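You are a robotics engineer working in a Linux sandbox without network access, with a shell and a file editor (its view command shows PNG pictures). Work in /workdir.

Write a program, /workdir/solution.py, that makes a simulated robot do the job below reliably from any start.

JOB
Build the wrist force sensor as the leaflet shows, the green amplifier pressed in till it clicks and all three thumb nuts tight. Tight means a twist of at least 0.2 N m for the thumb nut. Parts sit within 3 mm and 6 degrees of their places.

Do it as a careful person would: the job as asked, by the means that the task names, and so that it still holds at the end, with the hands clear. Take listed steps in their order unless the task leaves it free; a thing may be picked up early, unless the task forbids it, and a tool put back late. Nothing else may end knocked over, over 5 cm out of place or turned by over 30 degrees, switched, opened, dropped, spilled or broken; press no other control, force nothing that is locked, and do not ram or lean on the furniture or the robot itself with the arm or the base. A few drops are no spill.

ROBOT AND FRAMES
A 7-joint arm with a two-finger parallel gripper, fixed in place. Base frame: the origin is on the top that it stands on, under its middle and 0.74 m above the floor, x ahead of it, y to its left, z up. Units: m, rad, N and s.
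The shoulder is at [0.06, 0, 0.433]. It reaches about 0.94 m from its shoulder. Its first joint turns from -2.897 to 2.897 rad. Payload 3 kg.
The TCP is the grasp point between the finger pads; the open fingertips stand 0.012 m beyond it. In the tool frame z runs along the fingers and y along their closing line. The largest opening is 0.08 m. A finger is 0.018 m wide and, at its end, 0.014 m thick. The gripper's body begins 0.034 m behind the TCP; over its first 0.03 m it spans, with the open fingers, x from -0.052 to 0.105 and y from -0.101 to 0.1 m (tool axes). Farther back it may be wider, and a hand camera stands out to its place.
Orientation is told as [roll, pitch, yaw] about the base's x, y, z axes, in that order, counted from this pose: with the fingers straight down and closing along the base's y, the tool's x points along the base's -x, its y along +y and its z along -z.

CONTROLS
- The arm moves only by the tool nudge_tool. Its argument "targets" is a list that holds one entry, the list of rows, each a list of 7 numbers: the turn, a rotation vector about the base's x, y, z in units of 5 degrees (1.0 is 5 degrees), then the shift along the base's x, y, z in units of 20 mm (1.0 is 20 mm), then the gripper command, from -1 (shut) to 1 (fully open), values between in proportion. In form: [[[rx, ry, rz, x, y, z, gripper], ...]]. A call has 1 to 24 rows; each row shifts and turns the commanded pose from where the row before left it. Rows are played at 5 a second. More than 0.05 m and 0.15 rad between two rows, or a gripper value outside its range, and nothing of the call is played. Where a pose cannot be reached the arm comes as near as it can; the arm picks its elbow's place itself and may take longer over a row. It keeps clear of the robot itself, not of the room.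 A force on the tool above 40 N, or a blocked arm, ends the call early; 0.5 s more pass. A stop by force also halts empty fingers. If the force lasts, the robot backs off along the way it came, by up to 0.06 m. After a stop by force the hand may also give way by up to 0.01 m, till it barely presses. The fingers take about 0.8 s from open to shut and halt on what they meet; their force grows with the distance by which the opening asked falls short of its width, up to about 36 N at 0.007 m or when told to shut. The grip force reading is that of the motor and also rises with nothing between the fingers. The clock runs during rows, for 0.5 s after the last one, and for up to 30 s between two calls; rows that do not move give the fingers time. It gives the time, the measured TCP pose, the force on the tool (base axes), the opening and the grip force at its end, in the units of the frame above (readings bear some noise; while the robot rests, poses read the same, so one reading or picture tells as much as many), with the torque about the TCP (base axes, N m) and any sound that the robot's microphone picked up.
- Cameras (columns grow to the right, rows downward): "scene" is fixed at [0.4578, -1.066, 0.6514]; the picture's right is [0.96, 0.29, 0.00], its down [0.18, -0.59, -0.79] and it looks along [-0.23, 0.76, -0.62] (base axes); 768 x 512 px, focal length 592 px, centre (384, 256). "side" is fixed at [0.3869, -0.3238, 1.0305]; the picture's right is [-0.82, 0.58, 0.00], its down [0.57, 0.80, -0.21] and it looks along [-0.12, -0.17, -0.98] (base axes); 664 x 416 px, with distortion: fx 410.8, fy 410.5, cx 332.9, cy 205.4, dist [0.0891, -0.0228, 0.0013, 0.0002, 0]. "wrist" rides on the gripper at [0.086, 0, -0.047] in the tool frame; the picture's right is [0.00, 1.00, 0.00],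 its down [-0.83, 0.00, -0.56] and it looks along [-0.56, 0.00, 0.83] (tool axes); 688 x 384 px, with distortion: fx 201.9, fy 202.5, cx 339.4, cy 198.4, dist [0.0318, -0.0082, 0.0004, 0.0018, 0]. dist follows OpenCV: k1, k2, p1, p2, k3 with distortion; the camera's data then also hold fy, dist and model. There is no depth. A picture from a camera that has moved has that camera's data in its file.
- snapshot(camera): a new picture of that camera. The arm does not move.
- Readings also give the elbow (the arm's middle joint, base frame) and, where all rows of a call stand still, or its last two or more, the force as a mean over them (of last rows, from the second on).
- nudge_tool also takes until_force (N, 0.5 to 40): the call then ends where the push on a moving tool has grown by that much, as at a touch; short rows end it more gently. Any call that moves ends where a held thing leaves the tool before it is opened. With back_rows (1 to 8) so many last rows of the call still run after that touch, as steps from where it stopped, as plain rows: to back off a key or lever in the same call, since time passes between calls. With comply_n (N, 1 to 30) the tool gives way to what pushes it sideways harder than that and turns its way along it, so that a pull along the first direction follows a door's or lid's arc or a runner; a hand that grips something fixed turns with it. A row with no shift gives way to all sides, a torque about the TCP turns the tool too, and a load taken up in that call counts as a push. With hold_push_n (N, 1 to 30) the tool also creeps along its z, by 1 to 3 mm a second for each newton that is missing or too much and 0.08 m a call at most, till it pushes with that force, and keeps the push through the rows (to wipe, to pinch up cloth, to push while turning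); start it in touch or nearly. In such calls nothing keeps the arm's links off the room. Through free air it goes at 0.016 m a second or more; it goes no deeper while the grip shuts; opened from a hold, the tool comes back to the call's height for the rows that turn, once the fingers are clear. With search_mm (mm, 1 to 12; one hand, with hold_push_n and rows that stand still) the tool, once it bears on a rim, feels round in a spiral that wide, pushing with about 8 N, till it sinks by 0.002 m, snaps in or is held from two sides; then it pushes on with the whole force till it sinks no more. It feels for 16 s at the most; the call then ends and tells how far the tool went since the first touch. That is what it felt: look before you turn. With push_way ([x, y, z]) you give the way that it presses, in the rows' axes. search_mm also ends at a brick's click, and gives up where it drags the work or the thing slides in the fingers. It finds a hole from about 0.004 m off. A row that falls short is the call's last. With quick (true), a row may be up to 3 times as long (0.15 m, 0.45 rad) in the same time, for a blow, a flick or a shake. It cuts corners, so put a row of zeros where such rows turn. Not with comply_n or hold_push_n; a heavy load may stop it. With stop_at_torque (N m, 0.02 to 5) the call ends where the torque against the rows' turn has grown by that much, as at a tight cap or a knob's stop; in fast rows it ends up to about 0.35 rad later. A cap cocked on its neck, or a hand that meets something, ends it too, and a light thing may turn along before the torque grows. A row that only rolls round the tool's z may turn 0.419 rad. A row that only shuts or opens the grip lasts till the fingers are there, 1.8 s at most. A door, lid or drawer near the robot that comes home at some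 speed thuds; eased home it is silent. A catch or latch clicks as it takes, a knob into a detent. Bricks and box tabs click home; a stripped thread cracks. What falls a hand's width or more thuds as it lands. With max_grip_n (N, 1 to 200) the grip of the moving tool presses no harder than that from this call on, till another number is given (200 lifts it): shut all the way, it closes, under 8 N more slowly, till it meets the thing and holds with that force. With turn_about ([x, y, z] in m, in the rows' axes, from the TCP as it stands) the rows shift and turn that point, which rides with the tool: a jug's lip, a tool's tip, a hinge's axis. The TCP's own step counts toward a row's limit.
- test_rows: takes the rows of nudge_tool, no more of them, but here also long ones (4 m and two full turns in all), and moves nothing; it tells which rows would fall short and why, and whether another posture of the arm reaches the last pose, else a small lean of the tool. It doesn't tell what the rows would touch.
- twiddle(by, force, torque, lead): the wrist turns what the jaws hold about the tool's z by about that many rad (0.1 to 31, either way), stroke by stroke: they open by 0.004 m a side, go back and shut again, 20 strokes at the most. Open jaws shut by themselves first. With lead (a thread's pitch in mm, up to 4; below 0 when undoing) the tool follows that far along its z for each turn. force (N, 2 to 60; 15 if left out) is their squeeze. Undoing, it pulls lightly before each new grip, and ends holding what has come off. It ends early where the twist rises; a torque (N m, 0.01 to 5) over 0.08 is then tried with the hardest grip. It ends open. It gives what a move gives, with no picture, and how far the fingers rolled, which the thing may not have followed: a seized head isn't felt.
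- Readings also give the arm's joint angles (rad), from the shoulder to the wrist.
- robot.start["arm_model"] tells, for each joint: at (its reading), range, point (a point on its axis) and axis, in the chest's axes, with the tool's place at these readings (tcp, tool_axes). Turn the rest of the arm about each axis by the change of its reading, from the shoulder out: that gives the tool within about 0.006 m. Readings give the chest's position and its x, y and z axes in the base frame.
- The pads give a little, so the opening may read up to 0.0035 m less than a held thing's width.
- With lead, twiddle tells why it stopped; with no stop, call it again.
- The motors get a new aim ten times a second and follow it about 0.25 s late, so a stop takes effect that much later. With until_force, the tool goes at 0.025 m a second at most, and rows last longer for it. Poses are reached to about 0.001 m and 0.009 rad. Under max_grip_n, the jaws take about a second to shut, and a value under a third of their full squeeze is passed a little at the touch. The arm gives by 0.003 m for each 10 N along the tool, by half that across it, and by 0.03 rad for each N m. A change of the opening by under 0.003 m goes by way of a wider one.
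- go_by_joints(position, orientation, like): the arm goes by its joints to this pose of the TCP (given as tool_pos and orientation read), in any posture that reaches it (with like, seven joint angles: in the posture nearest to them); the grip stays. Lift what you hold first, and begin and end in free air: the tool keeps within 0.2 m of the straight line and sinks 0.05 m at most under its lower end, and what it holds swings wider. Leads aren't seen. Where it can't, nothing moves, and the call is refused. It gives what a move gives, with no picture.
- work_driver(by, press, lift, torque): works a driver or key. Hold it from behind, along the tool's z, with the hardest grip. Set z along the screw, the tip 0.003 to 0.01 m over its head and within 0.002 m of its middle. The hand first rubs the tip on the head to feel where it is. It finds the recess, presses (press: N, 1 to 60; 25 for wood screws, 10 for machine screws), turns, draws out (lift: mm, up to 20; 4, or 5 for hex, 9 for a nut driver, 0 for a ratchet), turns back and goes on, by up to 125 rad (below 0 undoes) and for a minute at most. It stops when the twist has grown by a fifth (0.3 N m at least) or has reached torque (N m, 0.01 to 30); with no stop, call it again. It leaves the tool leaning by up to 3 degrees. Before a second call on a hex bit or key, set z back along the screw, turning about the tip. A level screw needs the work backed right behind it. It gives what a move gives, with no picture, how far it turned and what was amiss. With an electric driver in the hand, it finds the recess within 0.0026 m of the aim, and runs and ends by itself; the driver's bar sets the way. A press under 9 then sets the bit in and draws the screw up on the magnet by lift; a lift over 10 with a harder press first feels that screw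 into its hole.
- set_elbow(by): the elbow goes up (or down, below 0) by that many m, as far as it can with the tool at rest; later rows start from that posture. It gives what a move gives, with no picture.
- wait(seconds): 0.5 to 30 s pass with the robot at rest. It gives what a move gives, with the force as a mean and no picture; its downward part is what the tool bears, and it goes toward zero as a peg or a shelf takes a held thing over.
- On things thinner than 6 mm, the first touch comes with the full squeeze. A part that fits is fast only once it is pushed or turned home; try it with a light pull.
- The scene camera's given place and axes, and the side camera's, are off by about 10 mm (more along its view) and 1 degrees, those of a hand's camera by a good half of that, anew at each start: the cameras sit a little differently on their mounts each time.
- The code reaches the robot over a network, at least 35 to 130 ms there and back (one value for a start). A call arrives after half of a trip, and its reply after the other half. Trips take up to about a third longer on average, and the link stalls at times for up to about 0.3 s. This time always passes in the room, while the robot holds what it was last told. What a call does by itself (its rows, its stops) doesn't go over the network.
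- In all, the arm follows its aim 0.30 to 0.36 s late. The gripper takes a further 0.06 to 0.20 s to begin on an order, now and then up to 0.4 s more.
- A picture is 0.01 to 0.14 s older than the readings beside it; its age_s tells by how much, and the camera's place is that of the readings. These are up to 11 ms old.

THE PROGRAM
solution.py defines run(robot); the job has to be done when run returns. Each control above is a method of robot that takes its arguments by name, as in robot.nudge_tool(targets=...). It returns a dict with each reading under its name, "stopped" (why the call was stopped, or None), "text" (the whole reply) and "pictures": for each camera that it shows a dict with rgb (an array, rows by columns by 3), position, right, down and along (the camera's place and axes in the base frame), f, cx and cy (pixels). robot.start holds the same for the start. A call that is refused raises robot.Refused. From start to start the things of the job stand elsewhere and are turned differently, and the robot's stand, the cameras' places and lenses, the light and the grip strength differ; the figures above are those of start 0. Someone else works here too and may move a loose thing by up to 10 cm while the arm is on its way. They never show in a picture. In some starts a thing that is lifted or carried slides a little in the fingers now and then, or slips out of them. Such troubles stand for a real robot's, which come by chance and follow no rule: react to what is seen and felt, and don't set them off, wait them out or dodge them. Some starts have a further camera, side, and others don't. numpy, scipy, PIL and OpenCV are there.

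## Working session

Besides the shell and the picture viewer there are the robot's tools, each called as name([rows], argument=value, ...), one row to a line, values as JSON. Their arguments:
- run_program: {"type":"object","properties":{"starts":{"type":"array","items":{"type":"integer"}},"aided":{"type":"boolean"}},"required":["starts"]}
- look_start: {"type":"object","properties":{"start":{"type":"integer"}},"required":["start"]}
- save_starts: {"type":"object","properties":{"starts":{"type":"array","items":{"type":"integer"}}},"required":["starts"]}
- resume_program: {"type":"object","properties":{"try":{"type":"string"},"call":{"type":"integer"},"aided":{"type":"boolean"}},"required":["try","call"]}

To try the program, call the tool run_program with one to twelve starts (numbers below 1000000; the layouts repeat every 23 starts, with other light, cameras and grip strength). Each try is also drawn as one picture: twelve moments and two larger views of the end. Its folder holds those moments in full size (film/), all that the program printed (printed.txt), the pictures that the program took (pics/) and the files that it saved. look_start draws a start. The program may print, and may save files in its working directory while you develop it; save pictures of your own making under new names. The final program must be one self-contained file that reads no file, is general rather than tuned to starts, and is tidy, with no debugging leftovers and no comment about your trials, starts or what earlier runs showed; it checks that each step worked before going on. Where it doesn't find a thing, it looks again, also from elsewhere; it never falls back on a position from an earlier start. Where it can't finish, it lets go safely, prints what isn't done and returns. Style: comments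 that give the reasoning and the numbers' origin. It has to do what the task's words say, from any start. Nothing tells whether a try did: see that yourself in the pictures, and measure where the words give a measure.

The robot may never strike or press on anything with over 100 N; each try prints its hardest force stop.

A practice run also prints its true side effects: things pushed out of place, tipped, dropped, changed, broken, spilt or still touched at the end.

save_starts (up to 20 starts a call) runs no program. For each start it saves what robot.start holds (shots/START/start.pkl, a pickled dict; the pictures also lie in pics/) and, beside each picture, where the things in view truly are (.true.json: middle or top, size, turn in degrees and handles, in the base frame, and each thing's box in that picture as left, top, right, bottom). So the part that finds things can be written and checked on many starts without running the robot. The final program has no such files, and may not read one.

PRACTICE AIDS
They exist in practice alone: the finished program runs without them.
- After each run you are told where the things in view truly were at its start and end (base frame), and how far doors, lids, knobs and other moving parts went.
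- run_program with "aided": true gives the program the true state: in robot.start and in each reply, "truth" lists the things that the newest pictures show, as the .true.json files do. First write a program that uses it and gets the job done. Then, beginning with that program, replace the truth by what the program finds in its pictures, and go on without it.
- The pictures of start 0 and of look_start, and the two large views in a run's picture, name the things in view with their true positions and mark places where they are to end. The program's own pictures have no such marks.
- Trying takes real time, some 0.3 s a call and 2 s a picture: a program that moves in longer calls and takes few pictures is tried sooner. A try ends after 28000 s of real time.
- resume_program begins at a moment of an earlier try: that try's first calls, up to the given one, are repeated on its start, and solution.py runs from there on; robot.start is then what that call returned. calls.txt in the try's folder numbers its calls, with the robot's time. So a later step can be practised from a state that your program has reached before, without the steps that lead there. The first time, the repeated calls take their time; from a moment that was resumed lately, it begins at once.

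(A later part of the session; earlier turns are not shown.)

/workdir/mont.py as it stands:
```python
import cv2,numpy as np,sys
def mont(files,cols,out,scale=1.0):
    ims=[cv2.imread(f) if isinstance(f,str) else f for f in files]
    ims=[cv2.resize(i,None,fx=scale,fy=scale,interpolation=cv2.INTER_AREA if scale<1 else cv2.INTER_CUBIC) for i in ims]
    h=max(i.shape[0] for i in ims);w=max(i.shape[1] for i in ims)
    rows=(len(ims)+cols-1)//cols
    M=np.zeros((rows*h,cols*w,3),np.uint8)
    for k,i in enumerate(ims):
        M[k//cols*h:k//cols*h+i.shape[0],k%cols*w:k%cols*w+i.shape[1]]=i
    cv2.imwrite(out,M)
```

```bash
cd /workdir && cat src/70_build.py dev.py inject.py
```

```text
# ---------------------------------------------------------------- the work

SURVEY_Z = 0.31                # TCP heights for a wide view, over the leaflet,
CLOSE_Z = HOVER_Z + 10 * MM    # and for a close one, over the studs
TOUCH = 5                      # N; a guarded move ends at this push, well above the 0.5 N of noise
LIGHT, FIRM = 15, 200          # N of grip: enough for the small parts, and all there is
TIGHT = 0.2                    # N m, as the task asks
STROKE = 4.0                   # rad; the last joint has 5.7
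ATTEMPTS = 8


def hand_yaws(seat, held):
    """The hand's yaws that suit a part's seat and leave the fingers room between the studs."""
    if seat.kind is RING:   # the inner finger goes down between a stud and a cell
        return seat.yaw + np.add.outer(THIRDS, (-28 * DEG, 28 * DEG)).ravel() + np.copysign(90 * DEG, held.middle[1])
    if seat.kind is PLATE:
        return seat.yaw + THIRDS - held.moved(np.zeros(3), FINGERS_DOWN).yaw
    return seat.yaw + np.array([0, np.pi])


def sits(part, seat):
    """Whether a located part is in its seat. One that is caught on the way in is 4 mm too high at least."""
    return part.tilt < 20 * DEG and apart(part.xy, seat.xy) < 3 * MM and part.middle[2] < seat.middle[2] + 2.5 * MM


class Builder:
    def __init__(self, robot):
        self.robot = robot
        self.arm = Arm(robot)
        self.mount = np.zeros(6)
        self.bench = None
        self.held = None   # the part in the fingers, in the tool's frame

    # ------------------------------------------------------------ getting about and looking

    def travel(self, p, axes, joints):
        """Goes high enough that a held part, which hangs 33 mm under the TCP, passes over all on the way."""
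        ceiling = self.bench.ceiling(self.arm.aim, p) if self.bench else 0
        return joints is not None and self.arm.travel(p, axes, joints, max(TRAVEL_Z, ceiling + 0.045))

    def look(self):
        """A picture from the hand. It may be older than the pose given with it, so the arm rests first."""
        arm = self.arm
        arm.call("wait", seconds=0.5)
        picture = self.robot.snapshot(camera="wrist")["pictures"]["wrist"]
        return View(picture, self.mount, arm.at + arm.axes @ (11 * MM, 0, TIP + 2 * MM))

    def look_round(self, xy, z):
        """Four views, a quarter turn apart, each from a little to one side."""
        views = []
        turns = np.array([-90, 0, 90, 180]) * DEG
        asides = [0.08] * 4 if z == SURVEY_Z else [0.04, -0.04] * 2
        for turn, aside in zip(turns if self.arm.joints[6] > -0.8 else turns[::-1], asides):
            yaw = polar(xy)[1] + turn
            place, axes = gate(point(xy + aside * heading(yaw + 90 * DEG), z)), attitude(yaw)
            if self.bench:
                place[2] += max(0, self.bench.lift_needed(hand_points(0.08) @ axes.T + place, 10 * MM))
            if self.travel(place, axes, self.arm.kinematics.posture([place], axes)):
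                views.append(self.look())
        return views

    def flange_places(self):
        """Where the flange may be: by the fixed cameras, and then by the hand's from over each part of the bench."""
        fixed = [View(picture) for name, picture in self.robot.start["pictures"].items() if name != "wrist"]
        yield from (xy for _, xy in sorted(sum(map(flange_guesses, fixed), []), key=lambda guess: -guess[0])[:2])
        for angle in (-50 * DEG, 0, 50 * DEG):
            guesses = sum(map(flange_guesses, self.look_round(SHOULDER + 0.45 * heading(angle), SURVEY_Z)), [])
            yield from (xy for _, xy in sorted(guesses, key=lambda guess: -guess[0])[:1])

    def survey(self):
        """Measures the flange and the hand's camera, lists the parts, and maps what else stands about."""
        self.arm.rise(SURVEY_Z)
        for guess in self.flange_places():
            try:
                views = self.look_round(guess, SURVEY_Z)
                centre = calibrate(views, guess)[0]
                views += self.look_round(centre, CLOSE_Z)
                centre, yaw, self.mount = calibrate(views, centre)
            except Trouble:
                continue
            self.bench = Bench(centre, yaw)
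            for view in views:
                self.bench.notice(view)
            self.bench.map_clutter(views)
            P('RES flange', np.round(centre * 1000, 2), np.degrees(yaw), np.round(self.mount * 1000, 1))  #DEV
            P('RES parts', len(self.bench.parts), [(p.kind.name[-4:], np.round(p.xy * 1000).tolist()) for p in self.bench.parts])  #DEV
            return
        raise Trouble("the flange is not to be found")

    def find_sensor_again(self):
        """The flange stands loose, so it is measured anew after a part would not go in."""
        bench = self.bench
        if not bench.fitted:
            return self.survey()
        before, top = np.r_[bench.centre, bench.yaw], KINDS.index(bench.fitted[-1][0])

        def shape(values, view):
            bench.centre, bench.yaw = values[:2], values[2]
            seats = [bench.seat(kind, number) for kind, number in bench.fitted if kind in KINDS[max(1, top - 2):]]
            rims = [(seat.xy, seat.kind.radius, seat.foot + seat.kind.height) for seat in seats]
            if top < KINDS.index(RING):
                rims += [(bench.centre, DISC_R, DISC_Z), (bench.centre, RIM_R, RIM_Z)]
            return np.concatenate([far_arc(view, *rim) for rim in rims])

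        views = self.look_round(bench.centre, TRAVEL_Z)
        values, share = fit(views, shape, before, [3 * MM, 3 * MM, 2 * DEG], (8, 5, 3, 2)) if views else (before, 0)
        P('RES recentre', np.round((values - before) * (1000, 1000, 1 / DEG), 2), round(share, 2))  #DEV
        values = values if share > 0.4 else before
        bench.centre, bench.yaw = values[:2], values[2]

    def seek(self, kind, near=None):
        """Lists one more part of this kind, however it lies. Looks close by first, and then all over the bench."""
        bench = self.bench
        angles = polar(bench.centre)[1] + np.array([0, 40, -40, 80, -80]) * DEG
        places = [] if near is None else [(near, True), (near, False)]
        places += [(SHOULDER + reach * heading(angle), False) for reach in (GATE, 0.6) for angle in angles]
        for xy, close in places:
            for _ in range(3):
                aloft = kind in LARGE or apart(xy, bench.centre) < 0.1   # it may lie on top of the studs
                views = self.look_round(xy, CLOSE_Z + 0.04 * aloft if close else SURVEY_Z)
                for view in views:
                    bench.forget_gone(view)
                part = locate(views, kind, xy, bench.centre, bench.known()) if views else None
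                if part is None:
                    break
                if close and apart(part.xy, xy) < 0.05:
                    bench.parts.append(part)
                    truth_of(self, part)  #DEV
                    return
                xy, close = part.xy, True
        raise Trouble(f"a {kind.name} is not to be found")

    def shows(self, seat):
        """Whether the hand's camera sees a part in this seat."""
        view = self.look()
        P('RES shows', seat.kind.name, round(Evidence([view], seat.kind, []).likeness(seat), 2))  #DEV
        return Evidence([view], seat.kind, []).likeness(seat) > 0.0

    # ------------------------------------------------------------ taking, carrying and putting down

    def choose(self, kind, yaw):
        """The next part of this kind and its grasp. One that has fallen comes first, as it may be in the way."""
        bench = self.bench
        if not any(part.kind is kind for part in bench.parts):
            self.seek(kind)
        for part in sorted(bench.parts, key=lambda part: (part.stands, apart(part.xy, bench.centre))):
            grasp = plan_grasp(bench, self.arm, part, yaw) if part.kind is kind else None
            if grasp:
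                return part, grasp
        raise Trouble(f"the hand cannot get at a {kind.name}")

    def approach(self, part, grasp):
        """Comes over the part and measures it. Gives the part and its grasp, or None if it is not there."""
        arm, bench, kind = self.arm, self.bench, part.kind
        for _ in range(3):
            P('RES plan', kind.name, np.round(part.middle * 1000, 1), round(part.tilt / DEG), np.degrees([grasp.yaw, grasp.lean]).round(), round(grasp.opening, 4), round(grasp.cost, 2), grasp.joints.round(1))  #DEV
            arm.open(grasp.opening)
            if not self.travel(grasp.hover, grasp.axes, grasp.joints):
                return None
            if not part.stands:   # it has just been located, from all sides
                return part, grasp
            view = self.look()
            bench.notice(view)
            listed = [other for other in bench.parts if other.kind is kind and apart(other.xy, part.xy) < 0.02]
            if not listed:
                return None
            bench.parts.remove(listed[0])
            part = measure(view, listed[0])
            if part is None:
                return self.seek(kind, listed[0].xy)
            bench.parts.append(part)
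            last, grasp = grasp, plan_grasp(bench, arm, part, grasp.yaw)
            if grasp is None:
                return None
            if np.linalg.norm(grasp.hover - last.hover) < 15 * MM and abs(wrap(grasp.yaw - last.yaw)) < 50 * DEG:
                break
        return (part, grasp) if apart(grasp.hover, arm.aim) < 20 * MM else None

    def take(self, part, grasp):
        """Goes down round the part and grips it. Tells whether the fingers have met something of its width."""
        arm, kind = self.arm, part.kind
        self.bench.parts.remove(part)
        arm.open(grasp.opening)
        if arm.move(grasp.hover, grasp.axes) and arm.move(grasp.tcp, step=0.005, until_force=TOUCH):
            arm.grip(FIRM if kind in LARGE else LIGHT)
            P('RES grip', kind.name, round(arm.width * 1000, 1), round(grasp.width * 1000, 1), arm.reading['finger_force'])  #DEV
            if abs(arm.width + 0.7 * MM - grasp.width) < 2.8 * MM:   # the pads give a little
                arm.holding = arm.width
                held = part.moved(-arm.axes.T @ arm.at, arm.axes.T)
                middle = held.middle * (1, 0, 1)   # the fingers have drawn it between them
                middle[1] = np.copysign(RING_WALL, held.middle[1]) if kind is RING else 0
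                self.held = Part(kind, middle, held.axes)
                truth_held(self)  #DEV
                return True
            arm.open(grasp.opening)
        arm.move(grasp.hover, grasp.axes)
        self.seek(kind, part.xy)
        return False

    def let_go(self):
        arm = self.arm
        self.held = None
        arm.open(arm.width + 7 * MM)
        arm.move(point(arm.aim, max(arm.aim[2] + 0.05, TRAVEL_Z)), step=0.015)

    def lift(self):
        """Lifts the held part clear, and brings the arm into its plain posture."""
        arm, kinematics = self.arm, self.arm.kinematics
        postures = [arm.joints]
        if rolled(arm.joints) and (plain := kinematics.unrolled(arm.joints)) is not None:
            postures += kinematics.legs(arm.joints, plain)
        poses = [(arm.aim, arm.aim_axes)] + [kinematics.forward(joints)[:2] for ends in zip(postures, postures[1:])
                                             for joints in np.linspace(*ends, 6)]
        points = np.array([p + load_points(arm, self.held) @ axes.T for p, axes in poses])
        rise = self.bench.lift_needed(points, margin_for(self.held.kind) * (1 + rolled(arm.joints))).max()
        if not arm.shift(max(rise, 0) * UP, step=0.005, until_force=15) and arm.force[2] < -8:
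            raise Dropped   # it is held fast, and is not to be forced
        if rolled(arm.joints):
            arm.swing(kinematics.unrolled(arm.joints))

    def carry(self, goals):
        """Takes the held part to above the first of these poses that it can: by a low way, or else a high one."""
        arm = self.arm
        for tcp, axes in goals:
            way = low_way(self.bench, arm, self.held, tcp, axes)
            P('RES way', way and (len(way), [round(p[2] * 1000) for p, _ in way]))  #DEV
            if way:
                if arm.follow(way, step=0.026):
                    return tcp, axes
                break
        for tcp, axes in goals:
            above = point(tcp, TRAVEL_Z)
            P('RES high way')  #DEV
            if self.travel(above, axes, arm.kinematics.posture((above, tcp), axes)):
                return tcp, axes
        raise Trouble(f"the arm finds no way with the {self.held.kind.name}")

    def put_down(self):
        """Sets the held part down on a free spot, as nearly upright as the hand can lean. Gives the spot."""
        arm = self.arm
        self.lift()
        places = islice(resting_places(self.bench, arm, self.held), 6)
        tcp, axes = self.carry([(place.tcp, place.axes) for place in places])
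        P('RES put down', np.round(tcp * 1000), np.degrees(yaw_and_lean(axes)).round())  #DEV
        arm.move(tcp - 4 * MM * UP, step=0.004, until_force=TOUCH)
        xy = (arm.at + arm.axes @ self.held.middle)[:2]
        self.let_go()
        return xy

    # ------------------------------------------------------------ fitting

    def insert(self, seat):
        """Carries the held part to its seat and sets it in. Tells whether it has gone home."""
        arm, kind = self.arm, seat.kind

        def goals():
            yaws = sorted(hand_yaws(seat, self.held), key=lambda yaw: abs(wrap(yaw - yaw_and_lean(arm.aim_axes)[0])))
            return [(seat.middle - attitude(yaw) @ self.held.middle, attitude(yaw)) for yaw in yaws]

        self.lift()
        tcp, axes = self.carry(goals())
        if kind is PLATE:   # held by its round boss, it may have turned in the fingers
            self.held = plate_in_hand(self.look(), self.held, arm.at, arm.axes)
            tcp, axes = goals()[0]
            arm.move(point(tcp, arm.aim[2]), axes)
        entry = tcp + (kind.entry - kind.seat + 3 * MM) * UP
        if arm.move(entry, step=0.005, until_force=TOUCH):
            arm.settle(entry)
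            truth_held(self, seat)  #DEV
            arm.move(point(arm.aim, tcp[2] - 3 * MM), step=0.002, until_force=TOUCH)
        P('RES down', kind.name, np.round((arm.at - tcp) * 1000, 2), arm.force, arm.snapped)  #DEV
        if kind is NUT:   # it only rests on the stud's tip; turning will tell more
            return arm.at[2] < tcp[2] + 5 * MM
        if not arm.snapped if kind is AMPLIFIER else arm.at[2] > tcp[2] + 1.8 * MM:
            arm.grip(FIRM)
            arm.pause(hold_push_n=20 if kind is AMPLIFIER else 10, search_mm=4)
            P('RES search', kind.name, np.round((arm.at - tcp) * 1000, 2), arm.force, arm.snapped)  #DEV
        if kind is AMPLIFIER:
            return arm.snapped
        # A part may have slid down the fingers by over 3 mm; one that is caught on a rim is 6 mm short.
        return -3 * MM < arm.at[2] - tcp[2] < 4 * MM

    def tighten(self, seat):
        """Runs the held nut down its stud, stroke by stroke, and tightens it. Tells whether it is home and tight.

        The light grip slips before it could harm anything; only the last, slow turn is made with a firm one.
        """
        arm = self.arm
        top = arm.aim[2]
        home = point(arm.at, NUT_HOME + NUT.height / 2 + self.held.middle[2])
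        turned = 0.0
        for _ in range(24):
            stroke = min(STROKE, arm.kinematics.high[6] - 0.6 - arm.joints[6])
            if stroke > 0.5 and not arm.roll(stroke, 0.4, stop_at_torque=0.08):
                arm.grip(FIRM)
                arm.roll(0.8, 0.04, stop_at_torque=TIGHT + 0.07)
                twist = np.mean([arm.pause(1)["torque"][2] for _ in range(3)])
                P('RES twist', round(twist, 3), round(turned, 1), np.round((arm.at - home) * 1000, 1))  #DEV
                if twist > TIGHT + 0.02:
                    return True
            turned += max(stroke, 0)
            arm.open(NUT.width + 5 * MM)
            arm.roll(arm.kinematics.low[6] + 0.9 - arm.joints[6], 0.4)
            arm.move(point(home, max(home[2], top - turned / (2 * np.pi) * PITCH * MM)), attitude(yaw_and_lean(arm.aim_axes)[0]))
            arm.grip(LIGHT)
            if arm.width < NUT.width - 4 * MM:
                raise Dropped
        return False

    def attempt(self, kind, number):
        """One go at a step. Tells whether the part is in the sensor; if not, it is on the list again."""
        bench, seat = self.bench, self.bench.seat(kind, number)
        part, grasp = self.choose(kind, seat.yaw)
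        seated = sits(part, seat) and (kind is not AMPLIFIER or self.arm.snapped)
        if seated and kind is not NUT:
            bench.parts.remove(part)
            return True
        found = self.approach(part, grasp)
        if not found or not self.take(*found):
            return False
        part, grasp = found
        fit_to_go = part.stands and grasp.lean == 0
        if not (seated or fit_to_go and self.insert(seat)) or kind is NUT and not self.tighten(seat):
            xy = self.put_down()
            if fit_to_go:
                self.find_sensor_again()
            self.seek(kind, xy)
            return False
        self.let_go()
        if self.shows(standing(kind, seat.xy, seat.yaw, NUT_HOME) if kind is NUT else seat):
            return True
        self.seek(kind, seat.xy)
        return False

    def install(self, kind, number):
        for _ in range(ATTEMPTS):
            try:
                if self.attempt(kind, number):
                    self.bench.fitted.append((kind, number))
                    P('RES fitted', kind.name, number, self.arm.reading['time'])  #DEV
                    return
            except Dropped:
                P('RES DROPPED', kind.name, np.round(self.arm.at * 1000), self.arm.reading['time'])  #DEV
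                self.let_go()
                self.seek(kind, self.arm.at[:2])
        raise Trouble(f"a {kind.name} would not go in")

    def leave(self):
        """Puts down whatever is still held, and takes the hand clear."""
        try:
            if self.held:
                self.put_down()
        except (Trouble, Dropped):
            self.arm.shift(-0.15 * UP, step=0.005, until_force=TOUCH) if self.arm.holding else None
            self.let_go()
        self.arm.rise(0.2)


STEPS = [(kind, number) for kind in KINDS for number in range(1 if kind in (AMPLIFIER, *LARGE) else 3)]


def run(robot):
    robot = _Rec(robot)  #DEV
    builder = Builder(robot)
    builder = dev_builder(robot)  #DEV
    try:
        builder.survey()
        for step in STEPS:
            builder.install(*step)
    except Trouble as trouble:
        done = builder.bench.fitted if builder.bench else []
        print(f"Not done, as {trouble}:", ", ".join(f"{kind.name} {number + 1}" for kind, number in STEPS[len(done):]))
    builder.leave()


# ---- DEV
import pickle as _pk, time as _time
_T0 = _time.time()
_OUT = open('out.txt', 'w')
def P(*x): print(*x, file=_OUT, flush=True)
_STD = ('time','tool_pos','orientation','ft_force','torque','gripper_width','finger_force','joint angles','elbow','chest position','chest axes',"joints allow a turn about the tool's z of",'stops so far','mean force')
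class _Rec:
    def __init__(s, robot): s._r = robot; s.start = robot.start; s.Refused = robot.Refused; s.log = []; s.f = open('calls.pkl', 'wb'); _pk.dump(robot.start, s.f); s.n = 0
    def __getattr__(s, name):
        fn = getattr(s._r, name)
        def call(**kw):
            s.n += 1
            try: r = fn(**kw)
            except s.Refused as e:
                P(' #%d' % s.n, name, 'REFUSED', e); _pk.dump((name, kw, e.args), s.f); raise
            _pk.dump((name, kw, r), s.f); s.f.flush()
            if name == 'snapshot': s.last_snap = r
            if 'tool_pos' in r:
                ex = [l for l in r['text'].split('\n') if l.split(':')[0] not in _STD and 'changed by as much' not in l]
                P(' #%d' % s.n, name[:5], r['time'], '(%d)' % (_time.time() - _T0), np.round(np.array(r['tool_pos']) * 1000, 1).tolist(), np.round(np.degrees(r['orientation']), 1).tolist(), 'F', r.get('mean force', r['ft_force']), 'w', round(r['gripper_width'] * 1000, 1), 'q', np.round(r['joint angles'], 1).tolist(), 'STOP' if r['stopped'] else '', *ex)
            elif name != 'snapshot': P(' #%d' % s.n, name, r['text'])
            else: P(' #%d' % s.n, 'snap', kw['camera'])
            return r
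        return call

NAMES={'amplifier module':AMPLIFIER,'load cell':CELL,'load cap':CAP,'housing ring':RING,'tool plate':PLATE,'preload bush':BUSH,'thumb nut':NUT}
def things(r):
    T=r.get('truth') or []
    return T['things'] if isinstance(T,dict) else T
def truth_of(B, part):
    c=[t for t in things(B.robot.last_snap) if NAMES.get(t['name']) is part.kind]
    if c:
        t=min(c,key=lambda t:np.linalg.norm(np.array(t['centre'])-part.middle)); P('RES truth',t['centre'],'tilt',t['tilt'],'yaw',t['yaw'],'found',np.round(part.middle,4),round(part.tilt/DEG))
def truth_held(B, seat=None): pass

STARTS=__STARTS__
INJECT=__INJECT__
def start_no(robot):
    for i,p in STARTS.items():
        if np.abs(np.array(robot.start['tool_pos'])-p).max()<0.0006: return i
class DevBuilder(Builder):
    def setup(s, seed, styles):
        s.rng=np.random.default_rng(seed); s.styles=styles; s.todo=None
    def install(s, kind, number):
        s.todo=s.rng.choice(s.styles)
        if kind in LARGE and s.todo=='tumble': s.todo='low'
        P('RES ---- step',kind.name,number,s.todo)
        Builder.install(s,kind,number)
    def drop(s):
        a=s.arm; a.holding=None; a.jaw=float(np.clip((a.width+0.012)/0.04-1,-1,1)); a.pause(); a.jaw=-1.0; a.pause(); raise Dropped
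    def insert(s, seat):
        a=s.arm; todo,s.todo=s.todo,None
        if todo=='offset':
            d=s.rng.uniform(1.5,3.2)*MM*np.r_[heading(s.rng.uniform(0,7)),0]; P('RES inject offset',d*1000); s.held=Part(s.held.kind,s.held.middle+d,s.held.axes)
        if todo in ('low','sensor','tumble'):
            s.lift()
            for yaw in sorted(hand_yaws(seat, s.held), key=lambda yaw: abs(wrap(yaw - yaw_and_lean(a.aim_axes)[0]))):
                way=low_way(s.bench,a,s.held,seat.middle-attitude(yaw)@s.held.middle,attitude(yaw))
                if way: break
            if way:
                n=len(way)-int(s.rng.integers(0,4)) if todo=='sensor' else int(s.rng.integers(1,max(2,len(way)-5)))
                a.follow(way[:n],step=0.026)
                if todo=='tumble':
                    a.rise(0.1); a.move(a.aim,attitude(yaw_and_lean(a.aim_axes)[0],s.rng.choice([-50,50,60])*DEG))
                s.drop()
        return Builder.insert(s,seat)
def dev_builder(robot):
    i=start_no(robot); P('RES start',i)
    if i not in INJECT: return Builder(robot)
    b=DevBuilder(robot); b.setup(i+INJECT.get('seed',0),INJECT[i]); return b
```

```bash
cd /workdir && cat src/30_view.py src/35_fit.py src/40_find.py
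```

```text
# ---------------------------------------------------------------- pictures

class View:
    """A picture and its camera. The mount is that camera's error: a shift and a rotation vector."""

    def __init__(self, picture, mount=(0.0,) * 6, fingertip=None):
        self.fingertip = fingertip
        self.rgb = np.asarray(picture["rgb"])[..., :3].astype(np.float32)
        self.given_place = np.array(picture["position"], float)
        axes = np.transpose([picture["right"], picture["down"], picture["along"]])
        self.given_axes = Rotation.from_matrix(axes).as_matrix()
        self.focal = np.array([picture["f"], picture.get("fy", picture["f"])])
        self.middle = np.array([picture["cx"], picture["cy"]])
        self.distortion = np.array(picture.get("dist", [0.0] * 5), float)
        self.set_mount(mount)
        # The root evens out the grain and the contrast of edges between dark and bright things.
        self.even = cv2.GaussianBlur(np.sqrt(self.rgb * 255), (0, 0), 0.6)
        red, green, blue = cv2.split(np.log(cv2.GaussianBlur(self.rgb, (0, 0), 0.9) + 4))
        # Ratios of the channels do not change with light and shade. Counted from the bench's own
        # colour, the commonest mild green, they do not change with the camera's cast either.
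        colour = np.dstack([green - (red + blue) / 2, red - blue, (red + green + blue) / 3])
        mild = colour[(abs(colour[..., 0] - 0.19) < 0.08) & (colour[..., 1] > -0.2)]
        colour -= np.median(mild, axis=0) if len(mild) > 100 else (0.17, 0.1, 4.5)
        self.green, self.warm, self.bright = cv2.split(colour)
        self.bench = (abs(self.green) < 0.075) & (self.warm > -0.14) & (self.warm < 0.2)

    @property
    def finger_row(self):
        """The hand's camera sees the hand itself from this row down."""
        return self.project(self.fingertip)[1]

    def set_mount(self, mount):
        self.place = self.given_place + self.given_axes @ mount[:3]
        self.axes = self.given_axes @ Rotation.from_rotvec(mount[3:]).as_matrix()

    def project(self, points):
        """Pixels of these points; those behind the camera or far to its side land off the picture."""
        local = (points - self.place) @ self.axes
        x, y = np.moveaxis(local[..., :2] / np.maximum(local[..., 2:], 1e-4), -1, 0).clip(-2.3, 2.3)
        k1, k2, p1, p2, _ = self.distortion
        square = np.minimum(x * x + y * y, 5)
        gain = 1 + k1 * square + k2 * square ** 2
        return np.stack([x * gain + 2 * p1 * x * y + p2 * (square + 2 * x * x),
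                         y * gain + 2 * p2 * x * y + p1 * (square + 2 * y * y)], -1) * self.focal + self.middle

    def ground(self, pixel, z):
        """Where the ray through a pixel meets the level z, or None."""
        plain = (np.array([[pixel]], float) - self.middle) / self.focal
        ray = self.axes @ np.r_[cv2.undistortPoints(plain, np.eye(3), self.distortion).ravel(), 1]
        return (self.place + ray * (z - self.place[2]) / ray[2])[:2] if ray[2] < -0.2 else None

    def inside(self, pixels):
        return np.all((pixels > 2) & (pixels < np.array(self.rgb.shape[1::-1]) - 3), axis=-1)

    def sample(self, layer, points):
        """A layer's values at these points, zero outside the picture."""
        return read_pixels(layer, self.project(points))


def read_pixels(layer, pixels):
    grid = pixels.reshape(-1, pixels.shape[-2], 2).astype(np.float32)
    values = cv2.remap(layer.astype(np.float32, copy=False), grid, None, cv2.INTER_LINEAR)
    return values.reshape(pixels.shape[:-1] + layer.shape[2:])


def level_grid(centre, half, cell, z):
    steps = np.arange(-half, half + cell / 2, cell)
    x, y = np.meshgrid(steps + centre[0], steps + centre[1])
    return np.dstack([x, y, np.full_like(x, z)])


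def flange_guesses(view, centre=SHOULDER, half=0.76):
    """The likeliest places of the flange: a dark, colourless disc with a pale middle on the bench."""
    cell = 4 * MM
    grid = level_grid(centre, half, cell, DISC_Z)

    def mean(layer, inner, outer):
        radius = np.linalg.norm(level_grid((0, 0), np.ceil(outer / cell) * cell, cell, 0), axis=2)
        kernel = (radius >= inner) & (radius <= outer)
        return cv2.filter2D(view.sample(layer, grid), -1, kernel / kernel.sum())

    grey = (view.green < -0.07) & (abs(view.warm) < 0.35)
    pale_middle = mean(view.bright, 0.009, 0.016) - mean(view.bright, 0.02, 0.028)
    dark = mean(view.bright, 0.078, 0.1) - mean(view.bright, 0.02, 0.05)
    score = (np.minimum(mean(grey, 0, 0.06), mean(view.bench, 0.078, 0.1))
             + 0.5 * pale_middle.clip(-0.5, 0.5) + 0.5 * dark.clip(-0.5, 0.3))
    guesses = []
    while len(guesses) < 3 and score.max() > 0.55:
        best = grid.reshape(-1, 3)[score.argmax()]
        guesses.append((float(score.max()), best[:2]))
        score[np.linalg.norm(grid - best, axis=2) < 0.09] = 0
    return guesses


# An outline is a table of points on level edges: x, y, z, the outward direction, and the kind of edge.
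ANY, BRIGHT_OUTSIDE, DARK_OUTSIDE, LINE = 0, 1, -1, 2


def circle(centre, radius, z, kind=ANY, angles=np.arange(0, 360, 10) * DEG):
    return np.column_stack(np.broadcast_arrays(centre[0] + radius * np.cos(angles),
                                               centre[1] + radius * np.sin(angles), z, angles, kind))


def far_arc(view, centre, radius, z, kind=ANY):
    """The side of a top edge that is seen against the background."""
    away = np.arctan2(centre[1] - view.given_place[1], centre[0] - view.given_place[0])
    return circle(centre, radius, z, kind, away + np.linspace(-100, 100, 26) * DEG)


def square(centre, half, z, yaw, kind=ANY):
    sides = np.repeat(yaw + np.arange(4) * 90 * DEG, 7)
    along = np.tile(np.linspace(-0.7, 0.7, 7), 4) * half
    outline = circle(centre, half, z, kind, sides)
    outline[:, :2] += (along * heading(sides + 90 * DEG)).T
    return outline


def find_edges(view, outline, reach):
    """Looks reach pixels to either side of each point. Gives the edge's pixels, normals, and which count."""
    pixels = view.project(outline[:, :3])
    along = view.project(outline[:, :3] + np.c_[heading(outline[:, 3] + 90 * DEG).T, 0 * outline[:, 3]] * 1e-4)
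    along = (along - pixels) / np.maximum(np.linalg.norm(along - pixels, axis=1), 1e-9)[:, None]
    normals = along[:, ::-1] * (-1, 1)
    steps = np.arange(-reach - 2, reach + 2.1, 0.5)
    lines = pixels[:, None] + steps[:, None] * normals[:, None]
    profile = np.mean([read_pixels(view.even, lines + k * along[:, None]) for k in (-1, 0, 1)], axis=0)
    rise = profile[:, 5:-1] - profile[:, 1:-5]
    ridge = (2 * profile[:, 3:-3] - profile[:, :-6] - profile[:, 6:]).mean(2)
    kind = outline[:, 4:]
    score = np.select([kind == ANY, kind == LINE], [np.sqrt((rise ** 2).mean(2)), ridge], kind * rise.mean(2))
    best = score.argmax(1).clip(1, score.shape[1] - 2)
    before, peak, after = (score[np.arange(len(best)), best + k] for k in (-1, 0, 1))
    offset = steps[3:-3][best] + 0.25 * (before - after) / np.minimum(before - 2 * peak + after, -1e-6)
    good = (peak > 5) & (peak >= np.maximum(before, after)) & view.inside(pixels)   # the grain is about 2
    return pixels + offset[:, None] * normals, normals, good


def fit(views, shape, guess, spread, reaches):
    """Fits shape(values, view), an outline, to the edges in the views, searching ever more narrowly.

    spread is how far each value may be off its guess. Gives the values, and the share of the
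    outline that lies on an edge.
    """
    values, spread = np.array(guess, float), np.array(spread, float)
    for reach in reaches:
        edges = [find_edges(view, shape(values, view), reach) for view in views]

        def misses(trial):
            outlines = (shape(trial, view)[:, :3] for view in views)
            return np.concatenate([((view.project(outline) - pixels) * normals).sum(1)[good]
                                   for view, outline, (pixels, normals, good) in zip(views, outlines, edges)]
                                  + [0.2 * (trial - guess) / spread])

        values = least_squares(misses, values, loss="cauchy", f_scale=reach / 6, x_scale=spread, max_nfev=10).x
    on_edge = (abs(misses(values)[:-len(values)]) < 0.8).sum()
    return values, on_edge / max(1, sum(view.inside(edge[0]).sum() for view, edge in zip(views, edges)))


def calibrate(views, guess):
    """Measures the flange and the error of the hand camera's mount together, from views all round.

    Gives the flange's centre, the direction of the stud that the socket faces, and the mount.
    """
    spots = [flange_guesses(view, guess, 0.14) for view in views]
    sights = [(view, view.project(point(spot[0][1], DISC_Z))) for view, spot in zip(views, spots) if spot]
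    if len(sights) < 3:
        raise Trouble("the flange is not to be seen")
    spread = np.r_[[6 * MM] * 3, [DEG] * 3, 0.1, 0.1]   # the mount's error as the robot's data give it

    def rough(values):
        for view in views:
            view.set_mount(values[:6])
        return np.concatenate([view.project(point(values[6:], DISC_Z)) - pixel for view, pixel in sights]
                              + [2 * values[:6] / spread[:6]])

    start = least_squares(rough, np.r_[np.zeros(6), guess], loss="cauchy", f_scale=3, x_scale=spread).x
    centre = start[6:]

    def paleness(yaw):
        """The socket's frame repeats every 90 degrees and the pockets every 120: one yaw suits both."""
        pockets = [circle(centre + POCKET_CIRCLE * heading(yaw + turn + 60 * DEG), 7 * MM, DISC_Z - 3 * MM)
                   for turn in THIRDS]
        return sum(view.sample(view.bright, outline[:, :3]).mean() for view in views
                   for outline in (square(centre, SOCKET_HALF, SOCKET_Z, yaw), np.concatenate(pockets)))

    def shape(values, view):
        view.set_mount(values[:6])
        return np.concatenate([square(values[6:8], SOCKET_HALF, SOCKET_Z, values[8], LINE),
                               far_arc(view, values[6:8], DISC_R, DISC_Z, BRIGHT_OUTSIDE),
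                               far_arc(view, values[6:8], RIM_R, RIM_Z)])

    yaw = max(np.arange(0, 360, 3) * DEG, key=paleness)
    values, share = fit(views, shape, np.r_[start, yaw], np.r_[spread, 1], (5, 3, 2, 2))
    if share < 0.5:
        raise Trouble("the flange is not to be seen")
    return values[6:8], values[8], values[:6]


# ---------------------------------------------------------------- finding the parts

def silhouette(view, xy, *rings):
    """The picture's outline of a round thing, given as (radius, z) rings."""
    edges = np.concatenate([circle(xy, *ring)[::2, :3] for ring in rings])
    return cv2.convexHull(view.project(edges).astype(np.float32))


def top_face(kind, xy):
    """Points on a part's top that show its colour."""
    return circle(xy, {RING: RING_WALL, PLATE: 28 * MM}.get(kind, 0.7 * kind.radius), kind.height)[:, :3]


def centroid(polygon):
    moments = cv2.moments(polygon)
    return np.array([moments["m10"], moments["m01"]]) / max(moments["m00"], 1e-9)


def colour_masks(view):
    """The pixels of each colour of part. The limits lie midway between that colour and the bench's."""
    black = (view.bright < -1.0) & (view.green < 0.05) | (view.bright < -0.5) & (view.green < -0.06)
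    return {"green": (view.green > 0.17) & (view.warm < 0.1),
            "metal": (view.green < -0.07) & ((view.bright > -0.5) | (view.warm > 0.3)),
            "yellow": (view.warm > 0.6) & (view.green > -0.15),
            "blue": view.warm < -0.5,
            "black": black & (abs(view.warm) < 0.25)}


def match_blob(view, mask, blob, kind):
    """The part of this kind whose silhouette the blob is, or None."""
    rings = [(kind.radius, 0), (kind.radius, kind.height)]
    if kind is CELL:   # its foot is lost in the shade, and its pin stands out
        rings = [(kind.radius, 7 * MM), rings[1], (2.5 * MM, PIN_Z)]
    pixel = centroid(blob)
    xy = seen = view.ground(pixel, kind.height / 2)
    for _ in range(2):   # perspective shifts a large silhouette's centroid off its middle
        if xy is None or polar(xy)[0] > 0.9:
            return None
        shape = silhouette(view, xy, *rings)
        back = view.ground(centroid(shape), kind.height / 2)
        xy = None if back is None else xy + seen - back
    common = cv2.intersectConvexConvex(shape, blob)[0]
    if xy is None or common < 0.65 * (cv2.contourArea(shape) + cv2.contourArea(blob) - common):
        return None
    rim = shape[:, 0] - pixel
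    size = np.linalg.norm(rim, axis=1, keepdims=True)
    top = top_face(kind, xy)
    # Pictures on the leaflet have the same colours, but no bench round them.
    if read_pixels(view.bench, pixel + rim * (1.2 + 3 / size)).mean() < 0.55 or view.sample(mask, top).mean() < 0.8:
        return None
    if kind in (CAP, BUSH):   # both are yellow, but only a bush has a dark hole on top
        hole = view.sample(view.bright, circle(xy, 2 * MM, kind.height)[:, :3]).min()
        if (hole < np.median(view.sample(view.bright, top)) - 0.45) != (kind is BUSH):
            return None
    return Part(kind, point(xy, kind.height / 2), np.eye(3), size.min() / kind.radius)


def find_parts(view, hidden):
    """The loose parts that stand wholly in view, outside the hidden pixels."""
    parts = []
    border = cv2.dilate(hidden.astype(np.uint8), np.ones((3, 3)))
    for colour, mask in colour_masks(view).items():
        kinds = [kind for kind in KINDS if kind.colour == colour]
        mask = cv2.morphologyEx((mask & ~hidden).astype(np.uint8), cv2.MORPH_CLOSE, np.ones((3, 3)))
        for contour in cv2.findContours(mask, cv2.RETR_LIST, cv2.CHAIN_APPROX_NONE)[0]:
            whole = view.inside(contour[:, 0]).all() and not border[contour[:, 0, 1], contour[:, 0, 0]].any()
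            if whole and cv2.contourArea(contour, oriented=True) < -8:
                corners = contour + np.array([[-0.4, 0], [0.4, 0], [0, -0.4], [0, 0.4]])   # pixels have a width
                blob = cv2.convexHull(corners.reshape(-1, 2).astype(np.float32))
                parts += filter(None, (match_blob(view, mask.astype(np.float32), blob, kind) for kind in kinds))
    return parts


def outline_of(kind, view, xy, yaw, swell, foot=0.0):
    """The edges that show well in any light. Blur makes a thing look larger or smaller by the swell."""
    top = foot + kind.height
    if kind is AMPLIFIER:   # its top, and the chip on it
        return np.concatenate([square(xy, 9.9 * MM + swell, top, yaw), square(xy, 4.6 * MM, top, yaw, BRIGHT_OUTSIDE)])
    if kind is CELL:
        return circle(xy, kind.radius + swell, top)
    outline = [far_arc(view, xy, kind.radius + swell, top)]
    if kind is BUSH:
        outline.append(circle(xy, BORE_R, top, BRIGHT_OUTSIDE)[::2])
    if kind is RING:
        inner = far_arc(view, xy, 2 * RING_WALL - kind.radius - swell, top)
        outline.append(circle(xy, 2 * RING_WALL - kind.radius - swell, top, ANY, inner[:, 3] + np.pi))
    if kind is PLATE:
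        outline += [circle(xy + STUD_CIRCLE * heading(yaw + turn), BORE_R, top, BRIGHT_OUTSIDE)[::3] for turn in THIRDS]
        outline.append(circle(xy, 3.7 * MM, foot + BOSS_Z, BRIGHT_OUTSIDE)[::3])
    return np.concatenate(outline)


def measure(view, part):
    """The standing part as its edges in a close view place it, or None if it is not there."""
    kind, xy = part.kind, part.xy

    def suits(yaw):
        if kind is AMPLIFIER:   # a square reaches farthest at its corners
            corners = circle(xy, 11.5 * MM, kind.height, ANY, yaw + np.arange(45, 360, 90) * DEG)
            return view.sample(view.green, corners[:, :3]).sum()
        holes = [circle(xy + STUD_CIRCLE * heading(yaw + turn), 3 * MM, kind.height) for turn in THIRDS]
        return -view.sample(view.bright, np.concatenate(holes)[:, :3]).sum()

    yaw = max(np.arange(0, 120, 2) * DEG, key=suits) if kind in (AMPLIFIER, PLATE) else 0.0
    values, share = fit([view], lambda v, view: outline_of(kind, view, v[:2], v[2], v[3]),
                        [*xy, yaw, 0], [5 * MM, 5 * MM, 0.3, 0.3 * MM], (5, 3, 2))
    return standing(kind, values[:2], values[2]) if share > 0.55 else None


def plate_in_hand(view, held, tcp, axes):
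    """The held plate, given in the tool's frame, with the turn about its own axis that this view shows."""
    def outline(values, view):
        turned = Part(PLATE, held.middle, held.axes @ spun(values[3]))
        plate = turned.moved(np.r_[values[0], 0, values[1]], Rotation.from_euler("y", values[2]).as_matrix())
        plate, top = plate.moved(tcp, axes), PLATE.height / 2
        front = bearing((0, 0), plate.axes.T @ (view.place - plate.middle))
        edges = [circle((0, 0), PLATE.radius, top, ANY, front + side * np.linspace(25, 100, 14) * DEG) for side in (1, -1)]
        edges += [circle(STUD_CIRCLE * heading(turn), BORE_R, top, BRIGHT_OUTSIDE)[::2] for turn in shown]
        edges = np.concatenate(edges + [circle((0, 0), 3.7 * MM, BOSS_Z - top, BRIGHT_OUTSIDE)[::3]])
        return np.c_[plate.middle + edges[:, :3] @ plate.axes.T, edges[:, 3] + plate.yaw, edges[:, 4]]

    shown = [turn for turn in THIRDS if held.axes[0, :2] @ heading(turn) > -0.2]   # the holes on the camera's side
    values, share = fit([view], outline, np.zeros(4), [2 * MM, 2 * MM, 3 * DEG, 6 * DEG], (12, 6, 3, 2))
    P('RES in hand', np.round(values[:2] * 1000, 1), np.round(values[2:] / DEG, 1), round(share, 2))  #DEV
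    return Part(PLATE, held.middle, held.axes @ spun(values[3])) if share > 0.5 else held
```

```bash
cd /workdir && cat src/45_stray.py lib.py t16.py
```

```text
# ---------------------------------------------------------------- parts that lie anyhow

def outline_pixels(view, part):
    return cv2.convexHull(view.project(part.points).astype(np.float32))[:, 0]


class Evidence:
    """What some views say of a part of one colour that is none of the known ones.

    Each view has four layers. The first two are above zero where the picture suits the part's plain surface
    and its markings, the third is the strength of edges, and the last is one. All are zero where the hand or
    a known part of that colour shows.
    """

    def __init__(self, views, kind, known):
        self.views, self.layers = views, []
        for view in views:
            plain = colour_masks(view)[kind.colour]
            marked = (view.bright < -0.3) & ~plain
            if kind is CELL:   # much else is of metal, but nothing else is red, so the band counts double
                marked = (view.warm > 0.3) & (view.green < -0.25)
                plain = plain & ~marked
            slope = np.sqrt(sum(cv2.Sobel(view.even, -1, *way) ** 2 for way in ((0, 1), (1, 0))).mean(2)) / 8
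            layers = np.dstack([2.0 * plain + marked * (kind is CELL) - 1, (2.0 * marked - 1) * (1 + (kind is CELL)),
                                slope / (slope + 10), np.ones_like(slope)]).astype(np.float32)
            free = np.ones(plain.shape, np.uint8)
            free[int(view.finger_row):] = 0
            for part in known:
                if part.kind.colour == kind.colour:
                    cv2.fillConvexPoly(free, np.rint(outline_pixels(view, part)).astype(np.int32), 0)
            self.layers.append(layers * cv2.erode(free, np.ones((3, 3)))[..., None])

    def weigh(self, kind, middles, axes):
        """For each pose: the area that suits the part less that which does not, the area seen, and its edges' strength."""
        def turned(vectors):
            return vectors @ axes.transpose(0, 2, 1)

        (places, normals, marks), (edges, before, after) = skin(kind), rims(kind)
        places, edges = turned(places) + middles[:, None], turned(edges) + middles[:, None]
        normals, before, after = turned(normals), turned(before), turned(after)
        suits = seen = strength = length = 1e-9
        for view, layers in zip(self.views, self.layers):
            rays, values = view.place - places, view.sample(layers, places)
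            area = (normals * rays).sum(2).clip(0) / np.linalg.norm(rays, axis=2) ** 3
            suits += (area * np.where(marks, values[..., 1], values[..., 0])).sum(1)
            seen += (area * values[..., 3]).sum(1)
            rays, values = view.place - edges, view.sample(layers, edges)
            facing = ((before * rays).sum(2) > 0) | ((after * rays).sum(2) > 0)
            strength += (facing * values[..., 2]).sum(1)
            length += (facing * values[..., 3]).sum(1)
        return suits, seen, strength / length

    def likeness(self, part):
        """1 where the part shows just so; less where it does not, or where its colour goes on all round it."""
        suits, seen, _ = self.weigh(part.kind, part.middle[None], part.axes[None])
        return float(suits[0] / seen[0]) if seen[0] > 1e-3 else -1.0

    def halo(self, part):
        """How much of the part's colour lies round it as well, as round a patch of something larger."""
        around = []
        for view, layers in zip(self.views, self.layers):
            rim = outline_pixels(view, part)
            outward = rim - rim.mean(0)
            size = np.linalg.norm(outward, axis=1, keepdims=True) + 1e-6
            around.append(read_pixels(layers, rim + outward * (0.2 + 3 / size)))
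        around = np.concatenate(around)
        return around[:, 0].clip(0).sum() / max(1, around[:, 3].sum())

    def spots(self, kind, centre, sensor):
        """The likeliest middles round centre: where all views show the part's colour, on the bench or the sensor."""
        cell = (6 if kind in LARGE else 3) * MM
        radius = np.linalg.norm(level_grid((0, 0), 2 * np.ceil(kind.radius / cell) * cell, cell, 0), axis=2) / kind.radius
        body, around = (radius < 1) & (radius > 0.8 * (kind is RING)), (radius > 1.4) & (radius < 2)
        grids = np.array([level_grid(centre, 0.24, cell, z) for z in kind.height / 2 + np.arange(0, 90, 10) * MM])
        shown = sum(view.sample(layers[..., int(kind is CELL)].clip(0), grids)
                    for view, layers in zip(self.views, self.layers))
        score = np.array([cv2.filter2D(level, -1, body / body.sum() - around / around.sum()) for level in shown])
        score[1:, np.linalg.norm(grids[0, ..., :2] - sensor, axis=2) > RIM_R] = 0
        spots = []
        while len(spots) < 4 and score.max() > 0.3:
            spots.append(grids.reshape(-1, 3)[score.argmax()])
            score[:, np.linalg.norm(grids[0, ..., :2] - spots[-1][:2], axis=2) < 2 * kind.radius] = 0
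        return spots

    def best_pose(self, kind, spot, sensor):
        """Tries many poses round the spot, then ever closer ones round the better of them. Gives merit and part.

        Things come to rest low, so height counts against a pose. A part and the same part upside down look
        much alike, so poses are also tried turned over.
        """
        random = np.random.default_rng(0)
        axes = Rotation.random(1500, random_state=random)
        if kind in LARGE:   # they do not fall far enough to end on edge
            axes = Rotation.from_rotvec(random.normal(0, 0.15, (300, 3)))
        middles = spot + random.normal(0, 2 * MM, (len(axes), 3))
        usual = None
        for spread in np.geomspace(1, 0.06, 16):
            matrices = axes.as_matrix()
            depth = -(matrices[:, 2] @ rims(kind)[0].T).min(1)
            aloft = np.linalg.norm(middles[:, :2] - sensor, axis=1) < RIM_R + 0.7 * kind.radius
            middles[:, 2] = np.where(aloft, np.maximum(middles[:, 2], depth), depth)   # else it rests on the bench
            suits, seen, edges = self.weigh(kind, middles, matrices)
            usual = usual or np.median(seen)
            merit = suits / usual + MU * edges - LAM * depth / kind.radius
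            order = np.argsort(-merit)
            best = Part(kind, middles[order[0]], matrices[order[0]])
            parents = np.repeat(order[:max(4, int(50 * spread))], int(250 / max(4, 50 * spread)))
            change = random.normal(0, spread, (len(parents), 6)) * (np.arange(len(parents)) > 0)[:, None]
            over = (random.random(len(parents)) < 0.2) & change.any(1) & (kind not in LARGE)
            axes = (Rotation.from_rotvec(change[:, 3:] * 3 * MM / kind.radius) * axes[parents]
                    * Rotation.from_euler("x", over * np.pi))
            middles = middles[parents] + change[:, :3] * 2.5 * MM
        return suits[order[0]] * edges[order[0]], best
MU, LAM = 2.0, 0.5  #DEV


def locate(views, kind, centre, sensor, known):
    """A part of this kind that is none of the known ones, however it lies, or None."""
    evidence = Evidence(views, kind, known)
    rivals = (CAP, BUSH) if kind in (CAP, BUSH) else (kind,)
    parts = [max((evidence.best_pose(rival, spot, sensor) for rival in rivals), key=lambda pose: pose[0])[1]
             for spot in evidence.spots(kind, centre, sensor)]
    scores = [(evidence.likeness(part) - evidence.halo(part)) * (part.kind is kind) for part in parts]
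    P('RES locate', kind.name, [(p.kind.name[-4:], np.round(p.middle * 1000, 1).tolist(), round(p.tilt / DEG), round(float(s), 2)) for p, s in zip(parts, scores)])  #DEV
    if max(scores, default=0) < 0.4:
        return None
    part = parts[np.argmax(scores)]
    over = kind is BUSH and part.tilt > 90 * DEG   # a bush is the same either way up
    return Part(kind, part.middle, part.axes * (1, -1, -1) if over else part.axes, np.inf)
import glob,pickle,json,time,sys
exec(''.join(open(f).read() for f in sorted(glob.glob('/workdir/src/*.py'))))
from mont import mont
P=print
def start(i): return pickle.load(open(f'/workdir/shots/{i}/start.pkl','rb'))
def calls(run):
    f=open(f'/workdir/runs/{run}/calls.pkl','rb'); out=[pickle.load(f)]
    while True:
        try: out.append(pickle.load(f))
        except (EOFError,pickle.UnpicklingError): return out
def bgr(v): return np.ascontiguousarray(v.rgb[:,:,::-1]).astype(np.uint8)
FLT={i:(0.235,-0.395) for i in range(23)}; FLT.update({2:(.395,.235),19:(.395,.235),18:(.345,.285),6:(.395,.185),4:(.355,-.285),9:(.355,-.285),21:(.355,-.285)})
def snaps(run):
    out=[]; last=None
    for c in calls(run)[1:]:
        if c[0]=='snapshot': out.append((c[2]['pictures'][c[1]['camera']],last,c[2].get('truth')))
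        elif isinstance(c[2],dict) and 'tool_pos' in c[2]: last=c[2]
    return out
def mkview(p,last,mount):
    axes=Rotation.from_euler('xyz',last['orientation']).as_matrix()@FINGERS_DOWN
    return View(p,mount,np.array(last['tool_pos'])+axes@(11*MM,0,TIP+2*MM))
def numbered(run):
    out={}; last=None
    for n,c in enumerate(calls(run)[1:],1):
        if c[0]=='snapshot': out[n]=(c[2]['pictures'][c[1]['camera']],last,c[2].get('truth'))
        elif isinstance(c[2],dict) and 'tool_pos' in c[2]: last=c[2]
    return out
def survey(run):
    views=[mkview(p,l,np.zeros(6)) for p,l,t in snaps(run)[:8]]
    c,yaw,m=calibrate(views,np.array(FLT[int(run.split('start')[1])%23]))
    b=Bench(c,yaw)
    for v in views: b.notice(v)
    b.map_clutter(views)
    return b,views,m
def crop(v,p,half=30,k=5,gain=1.6):
    u,w=v.project(np.array(p)).astype(int); im=cv2.copyMakeBorder(bgr(v),half*4,half*4,half*4,half*4,0)
    u,w=np.clip(u,-2*half,688+2*half),np.clip(w,-2*half,384+2*half)
    return cv2.resize(np.clip(im[w+3*half:w+5*half,u+3*half:u+5*half]*gain,0,255).astype(np.uint8),None,fx=k,fy=k,interpolation=cv2.INTER_CUBIC)
from lib import *
import json
NAMES={'amplifier module':AMPLIFIER,'load cell':CELL,'load cap':CAP,'housing ring':RING,'tool plate':PLATE,'preload bush':BUSH,'thumb nut':NUT}
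class R:
    def __init__(s,i): s.start=start(i)
def truth(i):
    out=[]
    for f in glob.glob(f'shots/{i}/pics/*.true.json'):
        T=json.load(open(f)); T=T['things'] if isinstance(T,dict) else T
        for t in T:
            if not any(o['name']==t['name'] and apart(o['centre'],t['centre'])<0.003 for o in out): out.append(t)
    return out
def setq(a,q,w):
    p,ax,_=a.kinematics.forward(q); a.aim,a.aim_axes=p,ax
    a.reading={'tool_pos':p,'orientation':Rotation.from_matrix(ax@FINGERS_DOWN).as_euler('xyz'),'joint angles':q,'gripper_width':w}
for i in map(int,sys.argv[1:]):
    a=Arm(R(i)); T=truth(i); fl=[t for t in T if 'flange' in t['name']]
    b=Bench(np.array(fl[0]['centre'][:2] if fl else FLT[i]),np.radians(fl[0]['yaw']-90) if fl else 0); b.clutter=np.zeros_like(b.heights); b.bare=(b.distance(b.centre)<0.25).astype(np.uint8)
    b.parts=[standing(NAMES[t['name']],t['centre'],np.radians(t['yaw']-90)) for t in T if t['name'] in NAMES]
    print('layout',i,len(b.parts)); K=a.kinematics
    for kind,n in STEPS:
        seat=b.seat(kind,n); ps=sorted([p for p in b.parts if p.kind is kind],key=lambda p:apart(p.xy,b.centre))
        if not ps: b.fitted.append((kind,n)); continue
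        t=time.time(); part=ps[0]; g=plan_grasp(b,a,part,seat.yaw); t1=time.time()-t; b.parts.remove(part)
        if g is None: print('  NO GRASP',kind.name,part.xy); b.fitted.append((kind,n)); continue
        q=K.chain([(g.hover,g.axes),(g.tcp,g.axes),(g.tcp+0.036*UP,g.axes)],g.joints)[-1]; ro=rolled(q)
        held=part.moved(-g.axes.T@g.tcp,g.axes.T)
        if ro: q=K.unrolled(q)
        if q is None: print('  NO UNROLL',kind.name); b.fitted.append((kind,n)); continue
        setq(a,q,kind.width); t=time.time()
        if g.lean: goals=[(p.tcp,p.axes) for p in islice(resting_places(b,a,held),6)]
        else: goals=[(seat.middle-attitude(y)@held.middle,attitude(y)) for y in sorted(hand_yaws(seat,held),key=lambda y:abs(wrap(y-yaw_and_lean(a.aim_axes)[0])))]
        for k,(tcp,ax) in enumerate(goals):
            way=low_way(b,a,held,tcp,ax)
            if way: break
        feet=way and [round(((p+x@held.middle)[2]-kind.height/2)*1000) for p,x in way]
        print('  ',kind.name[-4:],'r %.3f'%polar(part.xy)[0],'lean',round(g.lean/DEG),'R' if ro else ' ','cost %.1f'%g.cost,'t %.1f %.1f'%(t1,time.time()-t),k,len(way) if way else 'NO WAY',feet and feet[::2])
        b.fitted.append((kind,n))
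```

```bash
cd /workdir && ls src_v1 && grep -n "def screw\|def tighten\|def run_down" -A48 src_v1/70_build.py | head -120; ls runs | tail -20
```

```text
10_head.py
15_parts.py
20_arm.py
30_view.py
35_fit.py
40_find.py
50_bench.py
60_plan.py
70_build.py
015_start5
015_start7
015_start8
015_start9
016_start1
016_start10
016_start12
016_start3
016_start4
016_start5
016_start8
016_start9
017_start0
017_start1
017_start13
017_start14
017_start19
017_start3
017_start4
017_start9
```

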